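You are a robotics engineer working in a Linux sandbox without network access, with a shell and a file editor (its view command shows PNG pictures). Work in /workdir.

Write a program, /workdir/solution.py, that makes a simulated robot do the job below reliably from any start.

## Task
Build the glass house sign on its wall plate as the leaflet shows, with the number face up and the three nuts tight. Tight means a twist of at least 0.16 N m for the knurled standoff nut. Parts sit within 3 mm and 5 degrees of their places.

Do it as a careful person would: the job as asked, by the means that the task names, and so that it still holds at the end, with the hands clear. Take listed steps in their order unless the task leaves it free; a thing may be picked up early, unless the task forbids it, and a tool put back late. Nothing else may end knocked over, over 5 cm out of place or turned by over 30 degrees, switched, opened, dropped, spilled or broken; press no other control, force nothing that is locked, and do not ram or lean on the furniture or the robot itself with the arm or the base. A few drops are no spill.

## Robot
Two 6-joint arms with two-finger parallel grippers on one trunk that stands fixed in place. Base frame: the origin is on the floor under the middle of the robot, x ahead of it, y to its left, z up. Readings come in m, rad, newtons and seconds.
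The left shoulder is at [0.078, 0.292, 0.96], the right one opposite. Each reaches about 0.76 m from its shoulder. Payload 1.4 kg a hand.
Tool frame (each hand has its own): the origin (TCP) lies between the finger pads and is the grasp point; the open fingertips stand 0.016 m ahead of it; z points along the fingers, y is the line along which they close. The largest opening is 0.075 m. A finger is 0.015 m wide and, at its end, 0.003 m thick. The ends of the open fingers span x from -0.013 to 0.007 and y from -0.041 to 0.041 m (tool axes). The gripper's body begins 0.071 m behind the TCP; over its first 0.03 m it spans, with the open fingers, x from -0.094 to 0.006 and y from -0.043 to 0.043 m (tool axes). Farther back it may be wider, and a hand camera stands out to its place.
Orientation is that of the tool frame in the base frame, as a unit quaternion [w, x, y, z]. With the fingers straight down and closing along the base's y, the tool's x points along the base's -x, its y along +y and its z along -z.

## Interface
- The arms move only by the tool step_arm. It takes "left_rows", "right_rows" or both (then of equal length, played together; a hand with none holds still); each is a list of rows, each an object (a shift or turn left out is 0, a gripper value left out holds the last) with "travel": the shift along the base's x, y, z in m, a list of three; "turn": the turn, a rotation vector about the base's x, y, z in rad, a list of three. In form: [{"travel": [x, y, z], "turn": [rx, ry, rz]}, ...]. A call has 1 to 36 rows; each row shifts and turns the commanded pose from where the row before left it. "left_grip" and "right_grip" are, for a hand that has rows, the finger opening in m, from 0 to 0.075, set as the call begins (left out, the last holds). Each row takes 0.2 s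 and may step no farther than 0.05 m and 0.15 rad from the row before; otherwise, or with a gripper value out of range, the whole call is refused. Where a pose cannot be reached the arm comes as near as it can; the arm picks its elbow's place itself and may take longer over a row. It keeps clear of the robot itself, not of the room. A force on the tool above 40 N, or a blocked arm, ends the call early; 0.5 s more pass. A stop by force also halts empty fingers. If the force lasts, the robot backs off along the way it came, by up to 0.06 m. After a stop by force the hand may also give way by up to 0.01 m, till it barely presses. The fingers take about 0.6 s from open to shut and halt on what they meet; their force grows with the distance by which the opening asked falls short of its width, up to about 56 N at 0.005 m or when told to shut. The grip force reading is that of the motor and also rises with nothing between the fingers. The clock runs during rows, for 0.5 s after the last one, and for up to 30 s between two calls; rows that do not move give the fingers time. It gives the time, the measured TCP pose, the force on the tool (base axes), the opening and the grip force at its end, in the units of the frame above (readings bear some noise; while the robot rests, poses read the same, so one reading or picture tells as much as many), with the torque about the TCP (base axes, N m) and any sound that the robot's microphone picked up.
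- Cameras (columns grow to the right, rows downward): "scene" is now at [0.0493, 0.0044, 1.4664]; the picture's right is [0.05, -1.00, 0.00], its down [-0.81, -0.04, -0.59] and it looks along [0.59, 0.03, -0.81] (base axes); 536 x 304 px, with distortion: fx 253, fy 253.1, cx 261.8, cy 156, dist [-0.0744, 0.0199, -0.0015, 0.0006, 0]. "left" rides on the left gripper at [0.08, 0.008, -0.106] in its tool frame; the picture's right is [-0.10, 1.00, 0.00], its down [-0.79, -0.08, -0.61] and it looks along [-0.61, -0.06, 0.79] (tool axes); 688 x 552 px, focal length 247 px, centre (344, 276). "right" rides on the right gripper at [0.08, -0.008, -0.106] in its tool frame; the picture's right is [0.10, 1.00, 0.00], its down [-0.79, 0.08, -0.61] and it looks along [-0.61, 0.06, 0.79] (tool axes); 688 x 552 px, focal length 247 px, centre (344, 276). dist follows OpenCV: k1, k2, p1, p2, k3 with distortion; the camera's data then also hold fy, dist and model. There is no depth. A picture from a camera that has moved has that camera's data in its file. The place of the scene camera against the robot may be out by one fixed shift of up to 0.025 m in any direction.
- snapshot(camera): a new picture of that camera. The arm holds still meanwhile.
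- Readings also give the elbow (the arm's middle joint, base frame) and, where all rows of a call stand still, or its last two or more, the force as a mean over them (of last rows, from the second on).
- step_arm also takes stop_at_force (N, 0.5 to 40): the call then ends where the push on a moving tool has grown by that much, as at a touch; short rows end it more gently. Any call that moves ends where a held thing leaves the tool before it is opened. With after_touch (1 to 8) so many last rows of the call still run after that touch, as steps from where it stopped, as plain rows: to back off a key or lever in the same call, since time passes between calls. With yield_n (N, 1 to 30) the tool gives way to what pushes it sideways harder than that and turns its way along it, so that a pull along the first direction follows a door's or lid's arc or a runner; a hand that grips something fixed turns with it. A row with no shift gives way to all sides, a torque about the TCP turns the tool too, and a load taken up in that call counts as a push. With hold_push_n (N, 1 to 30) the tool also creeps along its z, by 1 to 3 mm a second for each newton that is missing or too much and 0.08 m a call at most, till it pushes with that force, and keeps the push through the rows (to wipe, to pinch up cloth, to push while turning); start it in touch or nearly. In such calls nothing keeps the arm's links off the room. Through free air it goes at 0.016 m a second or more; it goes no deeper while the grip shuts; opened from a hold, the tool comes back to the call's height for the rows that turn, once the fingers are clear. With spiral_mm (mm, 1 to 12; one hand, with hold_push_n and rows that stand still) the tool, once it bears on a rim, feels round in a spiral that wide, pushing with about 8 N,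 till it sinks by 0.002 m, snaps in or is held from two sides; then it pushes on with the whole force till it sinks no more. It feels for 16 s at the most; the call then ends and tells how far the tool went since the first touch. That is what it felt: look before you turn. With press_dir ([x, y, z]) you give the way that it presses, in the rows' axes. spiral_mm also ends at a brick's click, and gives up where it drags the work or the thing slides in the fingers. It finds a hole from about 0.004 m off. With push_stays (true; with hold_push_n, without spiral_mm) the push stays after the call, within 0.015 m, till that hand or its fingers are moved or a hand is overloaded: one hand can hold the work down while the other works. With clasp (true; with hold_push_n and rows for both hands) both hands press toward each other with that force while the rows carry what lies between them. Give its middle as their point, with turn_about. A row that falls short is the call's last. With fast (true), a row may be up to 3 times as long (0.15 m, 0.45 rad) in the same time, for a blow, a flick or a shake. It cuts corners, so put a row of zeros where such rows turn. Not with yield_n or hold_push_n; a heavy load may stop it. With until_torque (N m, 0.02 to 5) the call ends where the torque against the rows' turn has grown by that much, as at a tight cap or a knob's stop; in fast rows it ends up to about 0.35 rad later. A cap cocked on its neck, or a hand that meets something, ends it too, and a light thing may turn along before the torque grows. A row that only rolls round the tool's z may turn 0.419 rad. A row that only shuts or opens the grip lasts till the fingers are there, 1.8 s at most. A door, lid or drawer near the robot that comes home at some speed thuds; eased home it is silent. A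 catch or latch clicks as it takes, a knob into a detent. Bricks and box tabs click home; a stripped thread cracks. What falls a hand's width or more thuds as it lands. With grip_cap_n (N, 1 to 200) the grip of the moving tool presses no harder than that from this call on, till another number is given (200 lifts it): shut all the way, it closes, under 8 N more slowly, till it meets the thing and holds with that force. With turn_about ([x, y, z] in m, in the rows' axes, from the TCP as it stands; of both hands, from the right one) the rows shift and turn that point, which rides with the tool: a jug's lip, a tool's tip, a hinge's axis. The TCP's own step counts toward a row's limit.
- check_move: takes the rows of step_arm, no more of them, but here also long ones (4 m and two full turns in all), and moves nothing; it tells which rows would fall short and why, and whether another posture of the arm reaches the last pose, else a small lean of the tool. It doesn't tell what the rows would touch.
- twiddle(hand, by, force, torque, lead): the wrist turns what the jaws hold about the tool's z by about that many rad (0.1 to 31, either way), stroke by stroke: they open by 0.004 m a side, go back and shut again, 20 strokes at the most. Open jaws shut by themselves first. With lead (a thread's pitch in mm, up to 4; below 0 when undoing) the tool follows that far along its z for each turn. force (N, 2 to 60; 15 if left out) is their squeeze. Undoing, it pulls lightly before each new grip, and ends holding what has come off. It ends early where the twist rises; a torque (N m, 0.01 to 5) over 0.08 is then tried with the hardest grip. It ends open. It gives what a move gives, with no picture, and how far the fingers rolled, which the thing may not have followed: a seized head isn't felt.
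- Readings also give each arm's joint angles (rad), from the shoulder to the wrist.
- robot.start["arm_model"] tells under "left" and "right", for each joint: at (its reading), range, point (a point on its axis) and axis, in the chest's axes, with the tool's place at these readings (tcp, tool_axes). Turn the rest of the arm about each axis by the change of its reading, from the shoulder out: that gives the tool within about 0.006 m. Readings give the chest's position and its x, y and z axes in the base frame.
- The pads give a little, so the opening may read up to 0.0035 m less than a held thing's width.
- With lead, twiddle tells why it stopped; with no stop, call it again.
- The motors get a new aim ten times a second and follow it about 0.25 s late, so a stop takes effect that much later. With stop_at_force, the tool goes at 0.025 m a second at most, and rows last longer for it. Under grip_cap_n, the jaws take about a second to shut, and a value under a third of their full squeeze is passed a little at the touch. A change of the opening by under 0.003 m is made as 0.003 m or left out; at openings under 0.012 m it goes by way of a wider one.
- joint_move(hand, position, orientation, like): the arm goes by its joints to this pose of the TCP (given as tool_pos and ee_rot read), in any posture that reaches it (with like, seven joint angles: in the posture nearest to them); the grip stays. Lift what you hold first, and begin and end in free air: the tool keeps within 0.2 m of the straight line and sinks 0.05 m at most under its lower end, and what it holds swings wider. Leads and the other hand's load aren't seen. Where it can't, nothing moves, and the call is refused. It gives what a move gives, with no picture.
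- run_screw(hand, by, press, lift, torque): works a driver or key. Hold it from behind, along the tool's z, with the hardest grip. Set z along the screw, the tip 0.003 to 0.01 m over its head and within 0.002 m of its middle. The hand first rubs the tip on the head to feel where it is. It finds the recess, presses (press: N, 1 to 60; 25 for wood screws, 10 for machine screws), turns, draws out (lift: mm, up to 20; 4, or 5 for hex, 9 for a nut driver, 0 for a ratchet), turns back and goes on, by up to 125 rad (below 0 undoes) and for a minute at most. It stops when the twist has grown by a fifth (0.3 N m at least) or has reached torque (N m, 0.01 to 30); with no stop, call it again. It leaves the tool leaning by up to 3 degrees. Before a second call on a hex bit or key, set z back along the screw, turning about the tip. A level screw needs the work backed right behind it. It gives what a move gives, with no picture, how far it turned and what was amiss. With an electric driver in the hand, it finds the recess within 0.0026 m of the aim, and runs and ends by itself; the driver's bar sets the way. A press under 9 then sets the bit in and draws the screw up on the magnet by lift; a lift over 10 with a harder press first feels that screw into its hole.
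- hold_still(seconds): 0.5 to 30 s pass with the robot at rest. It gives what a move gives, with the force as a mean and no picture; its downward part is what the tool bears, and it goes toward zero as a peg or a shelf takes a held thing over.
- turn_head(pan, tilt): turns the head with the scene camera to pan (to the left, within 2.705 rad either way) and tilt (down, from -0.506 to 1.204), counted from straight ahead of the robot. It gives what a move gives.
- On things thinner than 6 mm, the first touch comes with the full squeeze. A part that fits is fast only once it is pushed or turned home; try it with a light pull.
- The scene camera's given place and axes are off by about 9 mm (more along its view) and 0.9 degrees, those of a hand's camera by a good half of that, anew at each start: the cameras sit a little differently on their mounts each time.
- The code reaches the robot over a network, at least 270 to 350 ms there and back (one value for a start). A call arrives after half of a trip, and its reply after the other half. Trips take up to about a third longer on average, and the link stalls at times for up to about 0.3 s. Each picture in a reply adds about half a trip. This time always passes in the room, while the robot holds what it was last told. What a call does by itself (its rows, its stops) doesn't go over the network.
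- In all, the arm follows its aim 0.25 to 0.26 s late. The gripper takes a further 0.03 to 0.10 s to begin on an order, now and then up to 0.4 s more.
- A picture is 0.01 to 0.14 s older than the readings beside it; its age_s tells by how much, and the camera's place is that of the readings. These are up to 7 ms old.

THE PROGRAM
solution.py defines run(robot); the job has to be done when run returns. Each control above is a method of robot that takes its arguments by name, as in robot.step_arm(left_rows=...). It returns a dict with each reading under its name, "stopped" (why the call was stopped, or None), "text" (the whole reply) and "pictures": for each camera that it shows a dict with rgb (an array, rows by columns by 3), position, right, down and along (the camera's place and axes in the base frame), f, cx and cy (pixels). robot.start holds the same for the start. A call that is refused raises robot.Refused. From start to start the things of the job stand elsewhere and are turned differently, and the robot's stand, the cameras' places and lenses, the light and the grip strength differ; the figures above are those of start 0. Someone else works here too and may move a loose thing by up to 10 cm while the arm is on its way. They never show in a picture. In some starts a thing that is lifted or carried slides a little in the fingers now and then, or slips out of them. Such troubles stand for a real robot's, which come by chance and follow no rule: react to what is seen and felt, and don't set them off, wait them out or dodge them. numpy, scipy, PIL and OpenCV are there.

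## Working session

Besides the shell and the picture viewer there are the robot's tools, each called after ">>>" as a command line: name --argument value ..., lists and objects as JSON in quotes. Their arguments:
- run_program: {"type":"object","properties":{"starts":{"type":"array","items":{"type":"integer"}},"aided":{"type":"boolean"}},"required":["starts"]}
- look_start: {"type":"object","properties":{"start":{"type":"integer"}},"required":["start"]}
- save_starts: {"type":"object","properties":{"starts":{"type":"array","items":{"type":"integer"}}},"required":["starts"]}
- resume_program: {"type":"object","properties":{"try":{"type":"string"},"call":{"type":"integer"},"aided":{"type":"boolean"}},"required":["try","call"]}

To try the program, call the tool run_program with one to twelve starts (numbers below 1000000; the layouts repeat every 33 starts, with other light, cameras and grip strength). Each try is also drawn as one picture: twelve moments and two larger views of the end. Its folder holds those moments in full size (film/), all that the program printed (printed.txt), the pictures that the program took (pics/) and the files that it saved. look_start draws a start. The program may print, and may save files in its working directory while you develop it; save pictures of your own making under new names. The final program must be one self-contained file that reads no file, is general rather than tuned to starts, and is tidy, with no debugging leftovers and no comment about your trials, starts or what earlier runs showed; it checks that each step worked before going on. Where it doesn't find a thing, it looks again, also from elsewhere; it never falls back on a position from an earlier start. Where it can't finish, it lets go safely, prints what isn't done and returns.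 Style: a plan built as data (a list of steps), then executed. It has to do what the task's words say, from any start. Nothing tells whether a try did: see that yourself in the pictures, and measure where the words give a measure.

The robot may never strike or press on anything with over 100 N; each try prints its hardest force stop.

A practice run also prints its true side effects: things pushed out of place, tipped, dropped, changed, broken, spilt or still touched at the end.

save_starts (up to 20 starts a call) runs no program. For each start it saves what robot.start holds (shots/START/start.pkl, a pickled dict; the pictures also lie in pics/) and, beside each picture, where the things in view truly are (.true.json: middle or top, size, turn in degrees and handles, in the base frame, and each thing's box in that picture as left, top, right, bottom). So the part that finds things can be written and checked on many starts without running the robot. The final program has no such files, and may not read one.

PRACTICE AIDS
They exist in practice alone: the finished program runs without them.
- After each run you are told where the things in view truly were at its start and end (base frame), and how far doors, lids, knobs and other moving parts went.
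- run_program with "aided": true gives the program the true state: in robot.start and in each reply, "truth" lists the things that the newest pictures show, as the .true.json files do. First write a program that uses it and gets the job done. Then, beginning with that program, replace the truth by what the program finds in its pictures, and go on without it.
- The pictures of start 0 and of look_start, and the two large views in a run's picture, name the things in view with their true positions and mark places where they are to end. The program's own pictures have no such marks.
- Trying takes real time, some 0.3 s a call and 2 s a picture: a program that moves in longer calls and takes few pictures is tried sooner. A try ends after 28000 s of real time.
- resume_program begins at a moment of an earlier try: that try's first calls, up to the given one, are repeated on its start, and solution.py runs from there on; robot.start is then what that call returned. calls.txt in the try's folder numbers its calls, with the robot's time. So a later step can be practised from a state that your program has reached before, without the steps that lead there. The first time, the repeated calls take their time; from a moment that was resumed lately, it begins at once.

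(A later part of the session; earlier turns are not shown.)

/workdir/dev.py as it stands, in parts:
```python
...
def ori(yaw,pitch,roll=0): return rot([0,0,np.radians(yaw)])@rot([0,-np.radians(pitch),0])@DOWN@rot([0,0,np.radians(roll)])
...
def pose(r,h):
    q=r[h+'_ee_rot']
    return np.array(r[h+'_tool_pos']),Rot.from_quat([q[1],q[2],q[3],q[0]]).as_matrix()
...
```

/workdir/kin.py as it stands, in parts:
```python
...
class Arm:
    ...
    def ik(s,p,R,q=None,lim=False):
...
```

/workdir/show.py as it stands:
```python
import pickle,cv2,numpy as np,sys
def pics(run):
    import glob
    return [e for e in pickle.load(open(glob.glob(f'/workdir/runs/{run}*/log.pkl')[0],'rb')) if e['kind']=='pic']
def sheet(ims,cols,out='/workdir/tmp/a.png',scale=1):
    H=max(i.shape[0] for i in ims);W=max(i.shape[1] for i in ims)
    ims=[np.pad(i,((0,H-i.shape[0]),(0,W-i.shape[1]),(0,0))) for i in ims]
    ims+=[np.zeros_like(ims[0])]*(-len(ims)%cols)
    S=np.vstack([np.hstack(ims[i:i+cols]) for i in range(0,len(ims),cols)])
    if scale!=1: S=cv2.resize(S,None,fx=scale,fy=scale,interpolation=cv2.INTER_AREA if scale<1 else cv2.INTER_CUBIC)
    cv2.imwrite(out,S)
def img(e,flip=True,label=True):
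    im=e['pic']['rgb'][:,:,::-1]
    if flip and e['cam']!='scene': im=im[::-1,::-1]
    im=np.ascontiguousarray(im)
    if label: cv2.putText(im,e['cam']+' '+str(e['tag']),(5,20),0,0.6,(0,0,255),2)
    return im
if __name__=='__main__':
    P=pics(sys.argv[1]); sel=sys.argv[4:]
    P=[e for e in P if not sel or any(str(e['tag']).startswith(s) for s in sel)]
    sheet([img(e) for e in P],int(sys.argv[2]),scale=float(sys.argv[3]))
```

View /workdir/tmp/a.png

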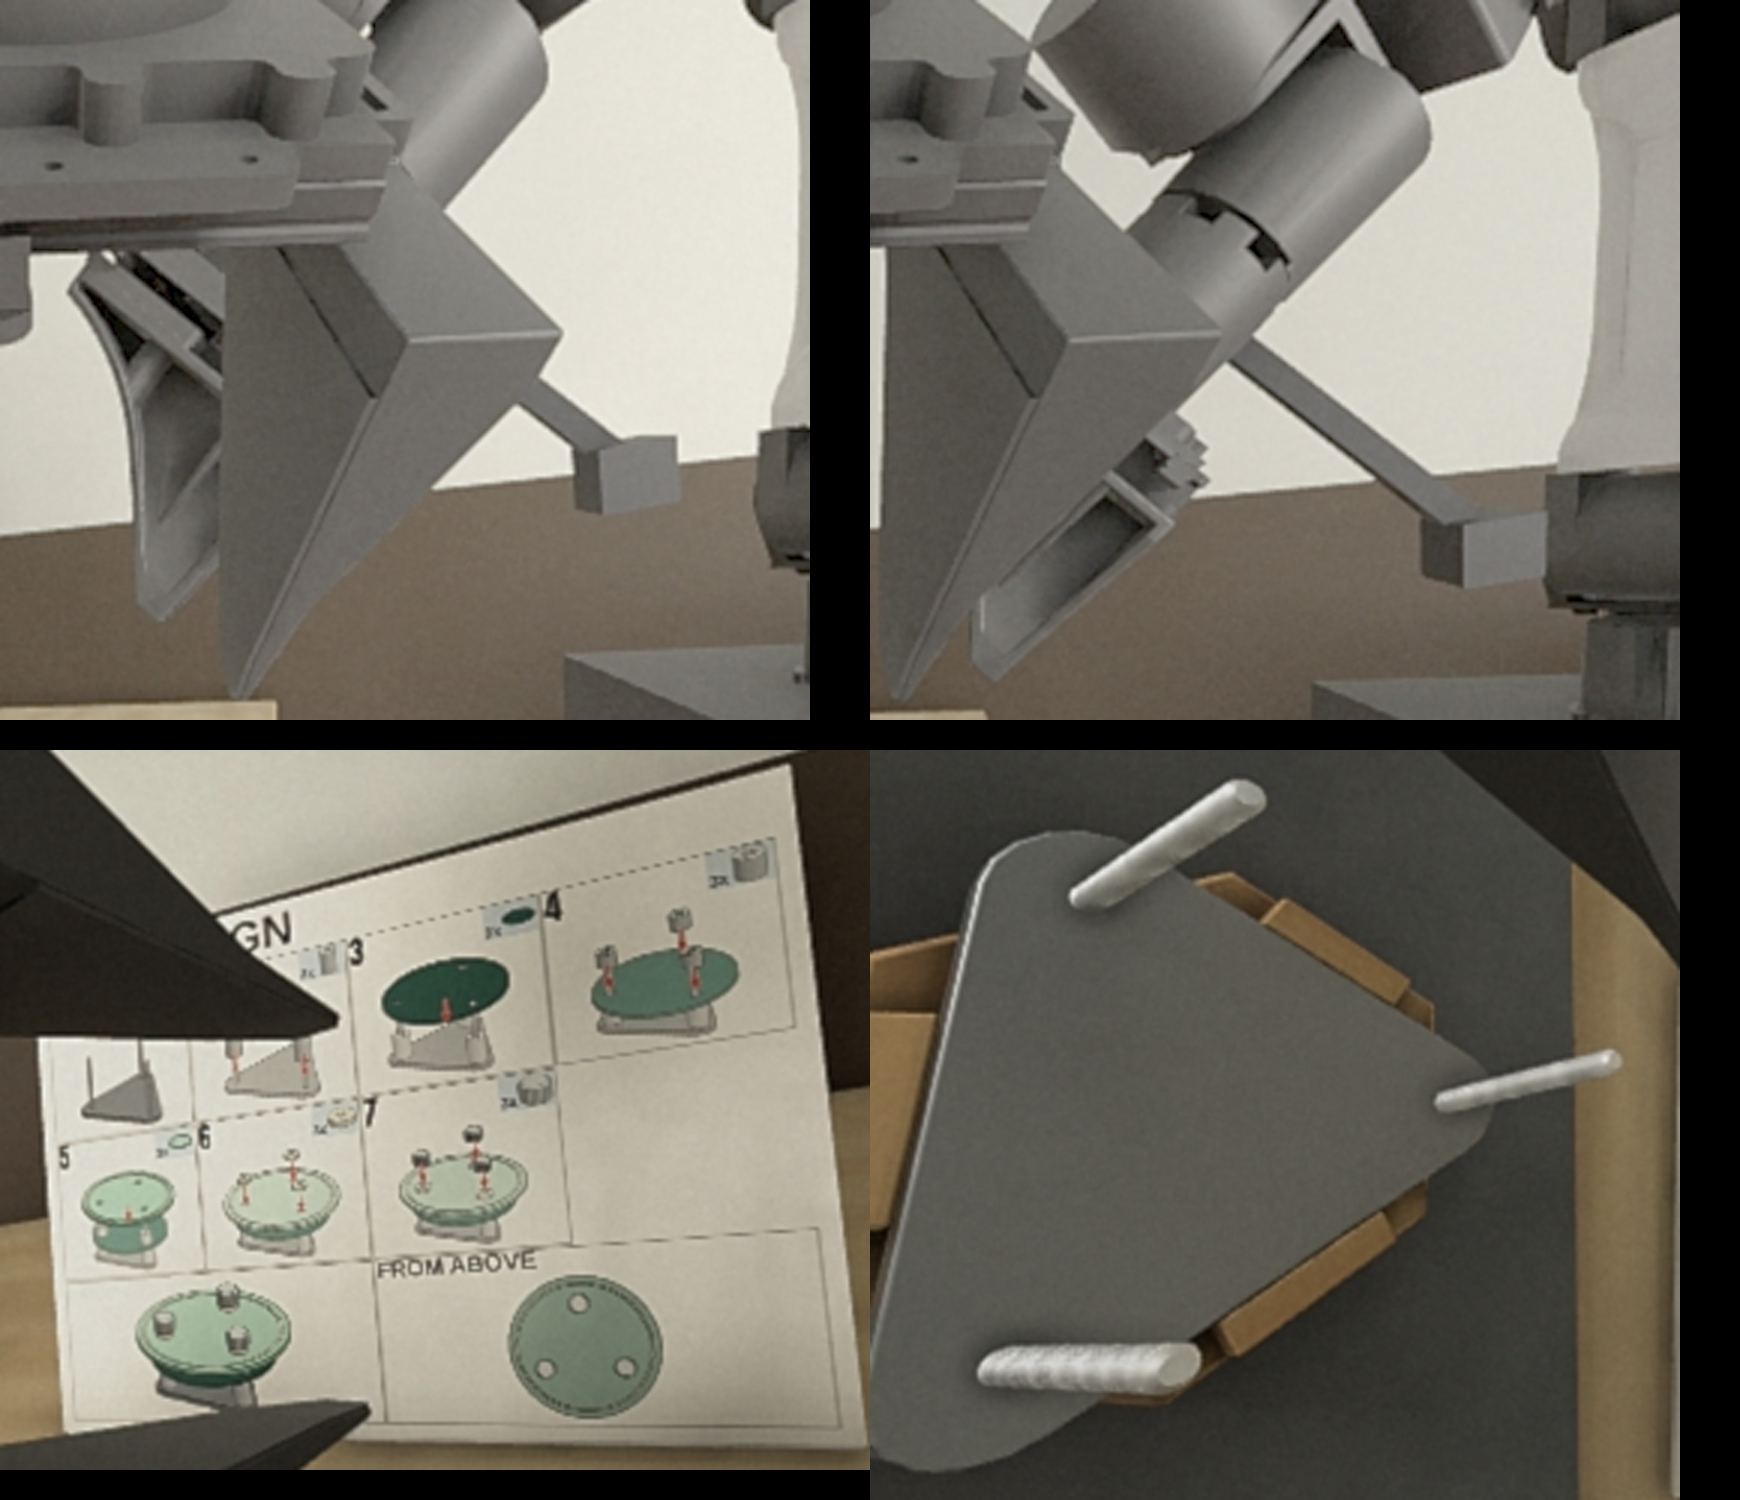

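View /workdir/tmp/b.png

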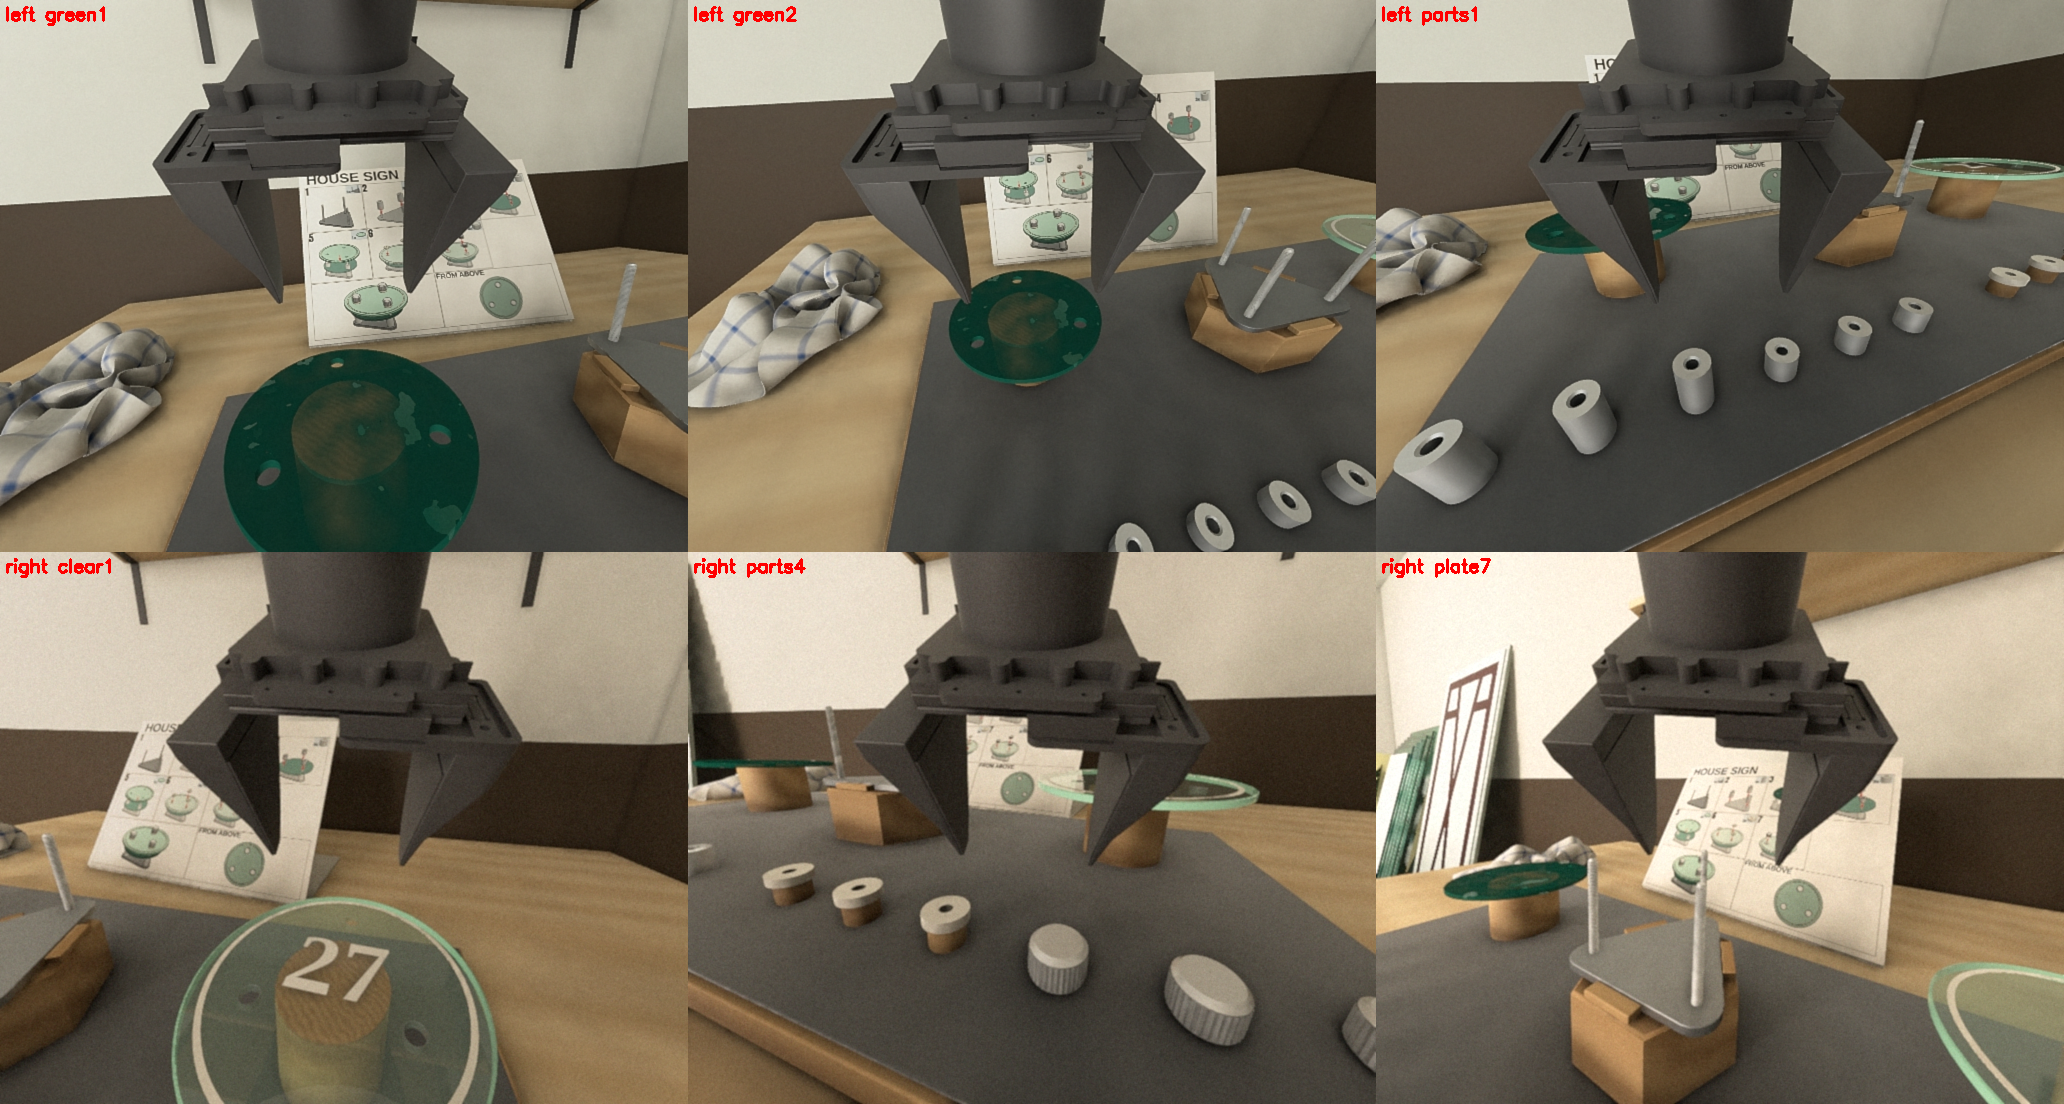

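```bash
cd /workdir && cat > ws2.py <<'EOF'
from dev import *
d=pickle.load(open('shots/0/start.pkl','rb'))
A=Arm(d,'right')
z=0.888
print('yaw range relative to radial; rows radial distance of nut, cols pitch')
PS=(20,30,40,45,50,55,60,65,70,80)
print('     ',*['%11d'%p for p in PS])
for r in (0.50,0.55,0.59,0.62,0.64,0.66,0.68,0.69,0.706,0.725):
    out=[]
    for pitch in PS:
        N=np.array([0.06+r,-0.3,z]); res=[]
        for sg in (-1,1):
            q=np.array([0,0.8,1.0,1.0,1.57,0]); best=None
            for y in np.arange(0,150,2.5):
                R=ori(sg*y,pitch); h=np.array([np.cos(np.radians(sg*y)),np.sin(np.radians(sg*y)),0])
                q,e,m=A.ik(N-0.005*h,R,q)
                if e>1e-4 or m<0.02: break
                best=sg*y
            res.append(best)
        out.append('%5.0f..%-4.0f'%tuple(res) if res[0] is not None else '     -     ')
    print('%.3f'%r,*out)
EOF
python3 ws2.py
python3 - <<'EOF'
import sys; sys.path.insert(0,'/workdir')
from show import *
ims=[]
for c in ('left','right'):
  for s in range(8):
    d=pickle.load(open(f'/workdir/shots/{s}/start.pkl','rb'))
    im=np.ascontiguousarray(d['pictures'][c]['rgb'][220:460,150:550,::-1])
    cv2.line(im,(0,30),(400,30),(0,0,255)); cv2.line(im,(130,0),(130,240),(0,0,255)); cv2.line(im,(260,0),(260,240),(0,0,255))
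    ims.append(im)
sheet(ims,4)
EOF
```

```text
yaw range relative to radial; rows radial distance of nut, cols pitch
               20          30          40          45          50          55          60          65          70          80
0.500   -88..88     -85..85     -82..82     -82..82     -82..82     -80..80     -80..80     -78..78     -78..78     -72..72  
0.550   -22..22     -60..58     -68..68     -70..70     -70..70     -72..72     -72..72     -72..72     -72..72     -72..72  
0.590      -        -22..22     -50..50     -55..55     -60..60     -62..62     -65..65     -65..65     -68..68     -70..70  
0.620      -           -        -32..32     -42..42     -50..48     -52..52     -58..58     -60..60     -62..62     -65..65  
0.640      -           -        -10..10     -30..30     -40..40     -48..48     -50..50     -55..55     -58..58     -62..62  
0.660      -           -           -        -12..12     -30..30     -38..38     -45..45     -50..50     -52..52     -60..60  
0.680      -           -           -           -        -12..12     -28..28     -38..38     -42..42     -48..48     -55..55  
0.690      -           -           -           -           -        -20..20     -32..32     -38..38     -42..42     -50..50  
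0.706      -           -           -           -           -           -        -22..20     -30..30     -38..38     -45..45  
0.725      -           -           -           -           -           -           -        -18..18     -28..28     -38..38  
```

View /workdir/tmp/a.png

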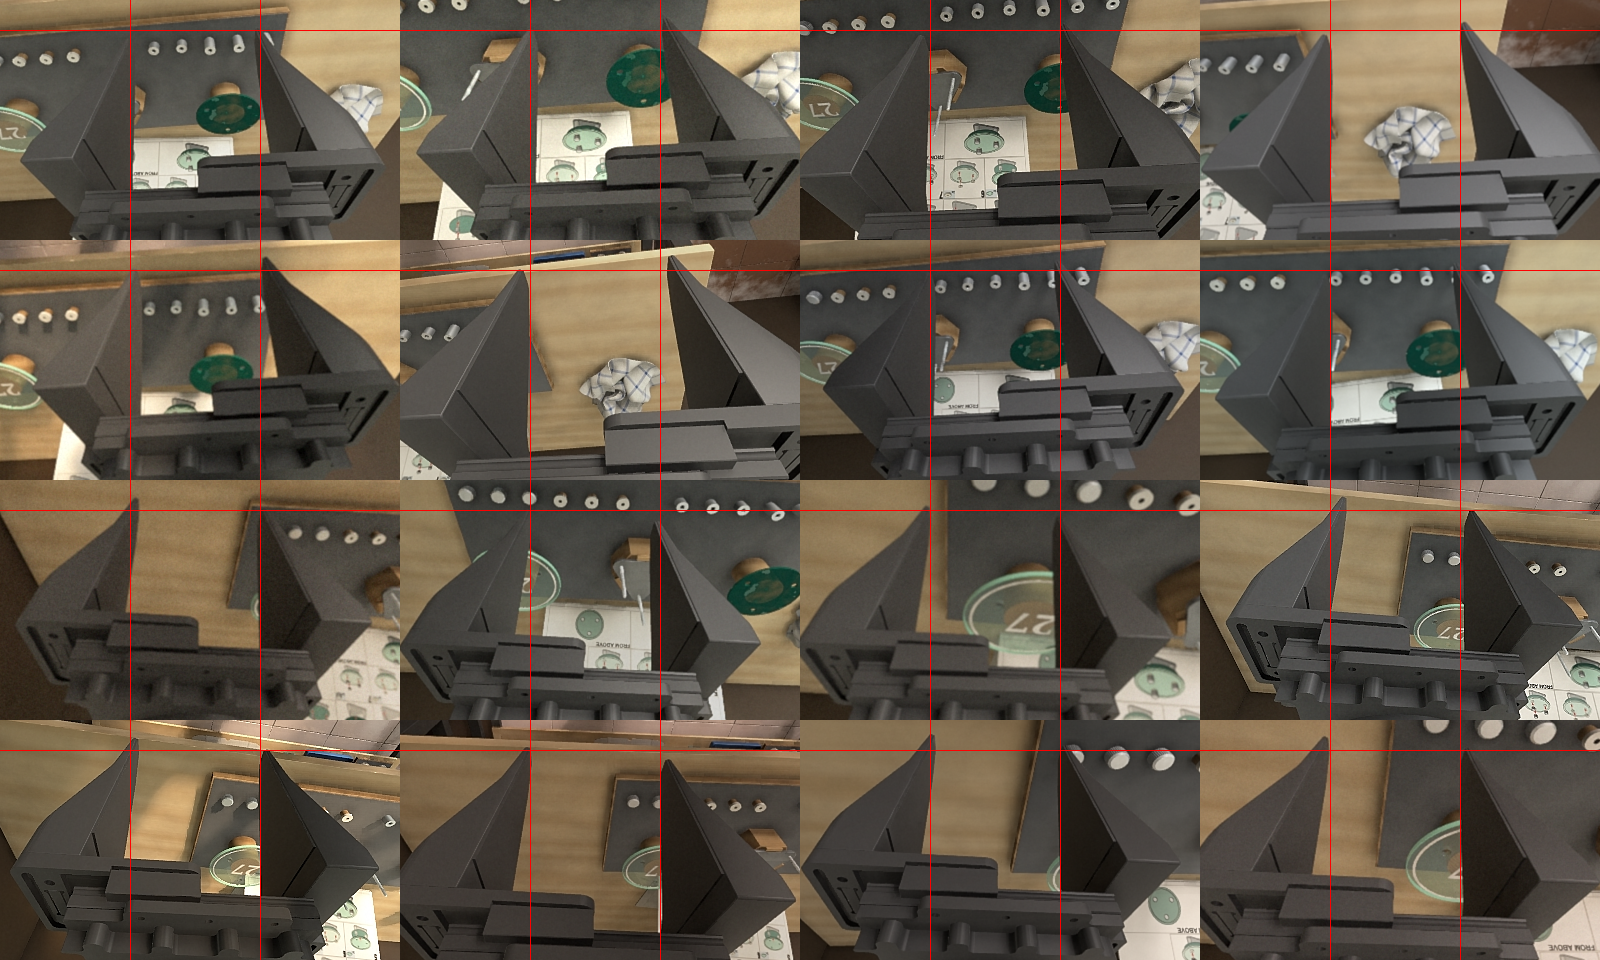

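```bash
cd /workdir && python3 - <<'EOF'
from dev import *
for s in range(8):
    d=pickle.load(open(f'/workdir/shots/{s}/start.pkl','rb'))
    for c in ('left','right'):
        p,R=pose(d,c); P=d['pictures'][c]
        print(s,c,np.round(R.T@(P['position']-p)*1000,1),np.round(R.T@P['along'],3),np.round(R.T@P['right'],3),P['f'],[k for k in P if k not in('position','right','down','along','f','cx','cy','rgb')])
EOF
```

```text
0 left [  79.5    8.5 -105.9] [-0.609 -0.06   0.791] [-0.097  0.995  0.   ] 246.7 ['age_s']
0 right [  79.9   -8.1 -106.3] [-0.609  0.061  0.791] [ 0.098  0.995 -0.001] 246.7 ['age_s']
1 left [  80.     8.4 -106. ] [-0.606 -0.061  0.793] [-0.097  0.995  0.001] 246.7 ['age_s']
1 right [  79.4   -8.4 -106.4] [-0.607  0.06   0.793] [0.099 0.995 0.   ] 246.7 ['age_s']
2 left [  80.     8.1 -106.2] [-0.609 -0.06   0.791] [-0.097  0.995  0.001] 246.7 ['age_s']
2 right [  79.4   -7.9 -106.2] [-0.608  0.059  0.792] [0.098 0.995 0.001] 246.7 ['age_s']
3 left [  80.     7.  -105.9] [-0.609 -0.061  0.791] [-0.099  0.995  0.001] 246.7 ['age_s']
3 right [  79.2   -7.3 -105.9] [-0.609  0.059  0.791] [0.097 0.995 0.   ] 246.7 ['age_s']
4 left [  79.9    8.4 -105.6] [-0.61  -0.061  0.79 ] [-0.098  0.995  0.001] 246.7 ['age_s']
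4 right [  79.2   -8.1 -106.2] [-0.609  0.058  0.791] [0.098 0.995 0.002] 246.7 ['age_s']
5 left [  80.5    7.7 -105.8] [-0.611 -0.06   0.789] [-0.097  0.995  0.001] 246.7 ['age_s']
5 right [  78.9   -8.2 -106. ] [-0.61  0.06  0.79] [0.098 0.995 0.   ] 246.7 ['age_s']
6 left [  78.5    8.3 -105.8] [-0.608 -0.059  0.792] [-0.097  0.995  0.   ] 246.7 ['age_s']
6 right [  79.9   -7.6 -106.4] [-0.607  0.06   0.793] [ 0.098  0.995 -0.001] 246.7 ['age_s']
7 left [  79.3    8.2 -105.8] [-0.608 -0.057  0.792] [-0.096  0.995 -0.002] 246.7 ['age_s']
7 right [  80.    -8.3 -106. ] [-0.61   0.062  0.79 ] [ 0.099  0.995 -0.002] 246.7 ['age_s']
```

```bash
cd /workdir && cat > vis.py <<'EOF'
import cv2
import numpy as np
from scipy.ndimage import gaussian_filter1d
from scipy.spatial import ConvexHull

X, Y, Z = np.eye(3)


def rot(w):
    """Rotation matrix of a rotation vector."""
    return cv2.Rodrigues(np.asarray(w, float))[0]


def rotvec(R):
    """Rotation vector of a rotation matrix."""
    s = np.array([R[2, 1] - R[1, 2], R[0, 2] - R[2, 0], R[1, 0] - R[0, 1]]) / 2
    c, n = (np.trace(R) - 1) / 2, np.linalg.norm(s)
    if c < -0.9:
        return cv2.Rodrigues(R)[0].ravel()
    return s * (np.arctan2(n, c) / n if n > 1e-12 else 1.0)


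def unit(v):
    return v / np.maximum(np.linalg.norm(v, axis=-1, keepdims=True), 1e-12)


class Pose:
    """A rigid placement: rotation R and position p."""

    def __init__(self, p=(0, 0, 0), R=None):
        self.p, self.R = np.array(p, float), np.eye(3) if R is None else R

    def __matmul__(self, other):
        return Pose(self.p + self.R @ other.p, self.R @ other.R)

    def __call__(self, points):
        return np.asarray(points, float) @ self.R.T + self.p

    def inv(self):
        return Pose(-self.R.T @ self.p, self.R.T)

    def moved(self, d):
        """Shifted by d[:3] and turned about its own origin by d[3:], in the parent's axes."""
        return Pose(self.p + d[:3], rot(d[3:]) @ self.R if len(d) > 3 else self.R)

    def minus(self, other):
        return np.r_[self.p - other.p, rotvec(self.R @ other.R.T)]


class Picture:
    """A camera picture with its lens model."""

    def __init__(self, data):
        self.img = data["rgb"].astype(np.float32) / 255
        self.f = np.array([data["f"], data.get("fy", data["f"])])
        self.c = np.array([data["cx"], data["cy"]]) - 0.5
        self.dist = data.get("dist")
        u, _, vt = np.linalg.svd(np.c_[data["right"], data["down"], data["along"]])
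        self.given = Pose(data["position"], u @ vt)

    def project(self, pc):
        xy = pc[..., :2] / np.maximum(pc[..., 2:], 1e-3)
        if self.dist is not None:
            k1, k2, p1, p2, k3 = self.dist
            x, y = xy[..., 0], xy[..., 1]
            r2 = np.minimum(x * x + y * y, 3.0)
            g = 1 + r2 * (k1 + r2 * (k2 + r2 * k3))
            xy = np.stack([x * g + 2 * p1 * x * y + p2 * (r2 + 2 * x * x),
                           y * g + p1 * (r2 + 2 * y * y) + 2 * p2 * x * y], -1)
        return xy * self.f + self.c

    def inside(self, uv, margin=3):
        h, w = self.img.shape[:2]
        return ((uv > margin) & (uv < np.array([w, h]) - 1 - margin)).all(-1)

    def sample(self, uv, img=None):
        uv = uv.astype(np.float32)
        return cv2.remap(self.img if img is None else img, uv[..., 0], uv[..., 1],
                         cv2.INTER_LINEAR, borderMode=cv2.BORDER_REPLICATE)
EOF
python3 - <<'EOF'
import sys; sys.path.insert(0,'/workdir')
from show import *
P={(e['cam'],e['tag']):e for e in pics('006')}
def crop(k,x0,y0,x1,y1,s): return cv2.resize(img(P[k],label=False)[y0:y1,x0:x1],None,fx=s,fy=s,interpolation=cv2.INTER_CUBIC)
a=crop(('left','parts1'),0,320,370,520,4)
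b=crop(('right','parts4'),200,310,570,510,4)
c=crop(('right','plate7'),100,280,470,552,4)
cv2.imwrite('tmp/a.png',np.vstack([a,b]))
sheet([img(P[k]) for k in [('left','plate1'),('left','plate2'),('right','plate6'),('right','parts5')]],2,'/workdir/tmp/b.png')
EOF
```

```text
(no output)
```

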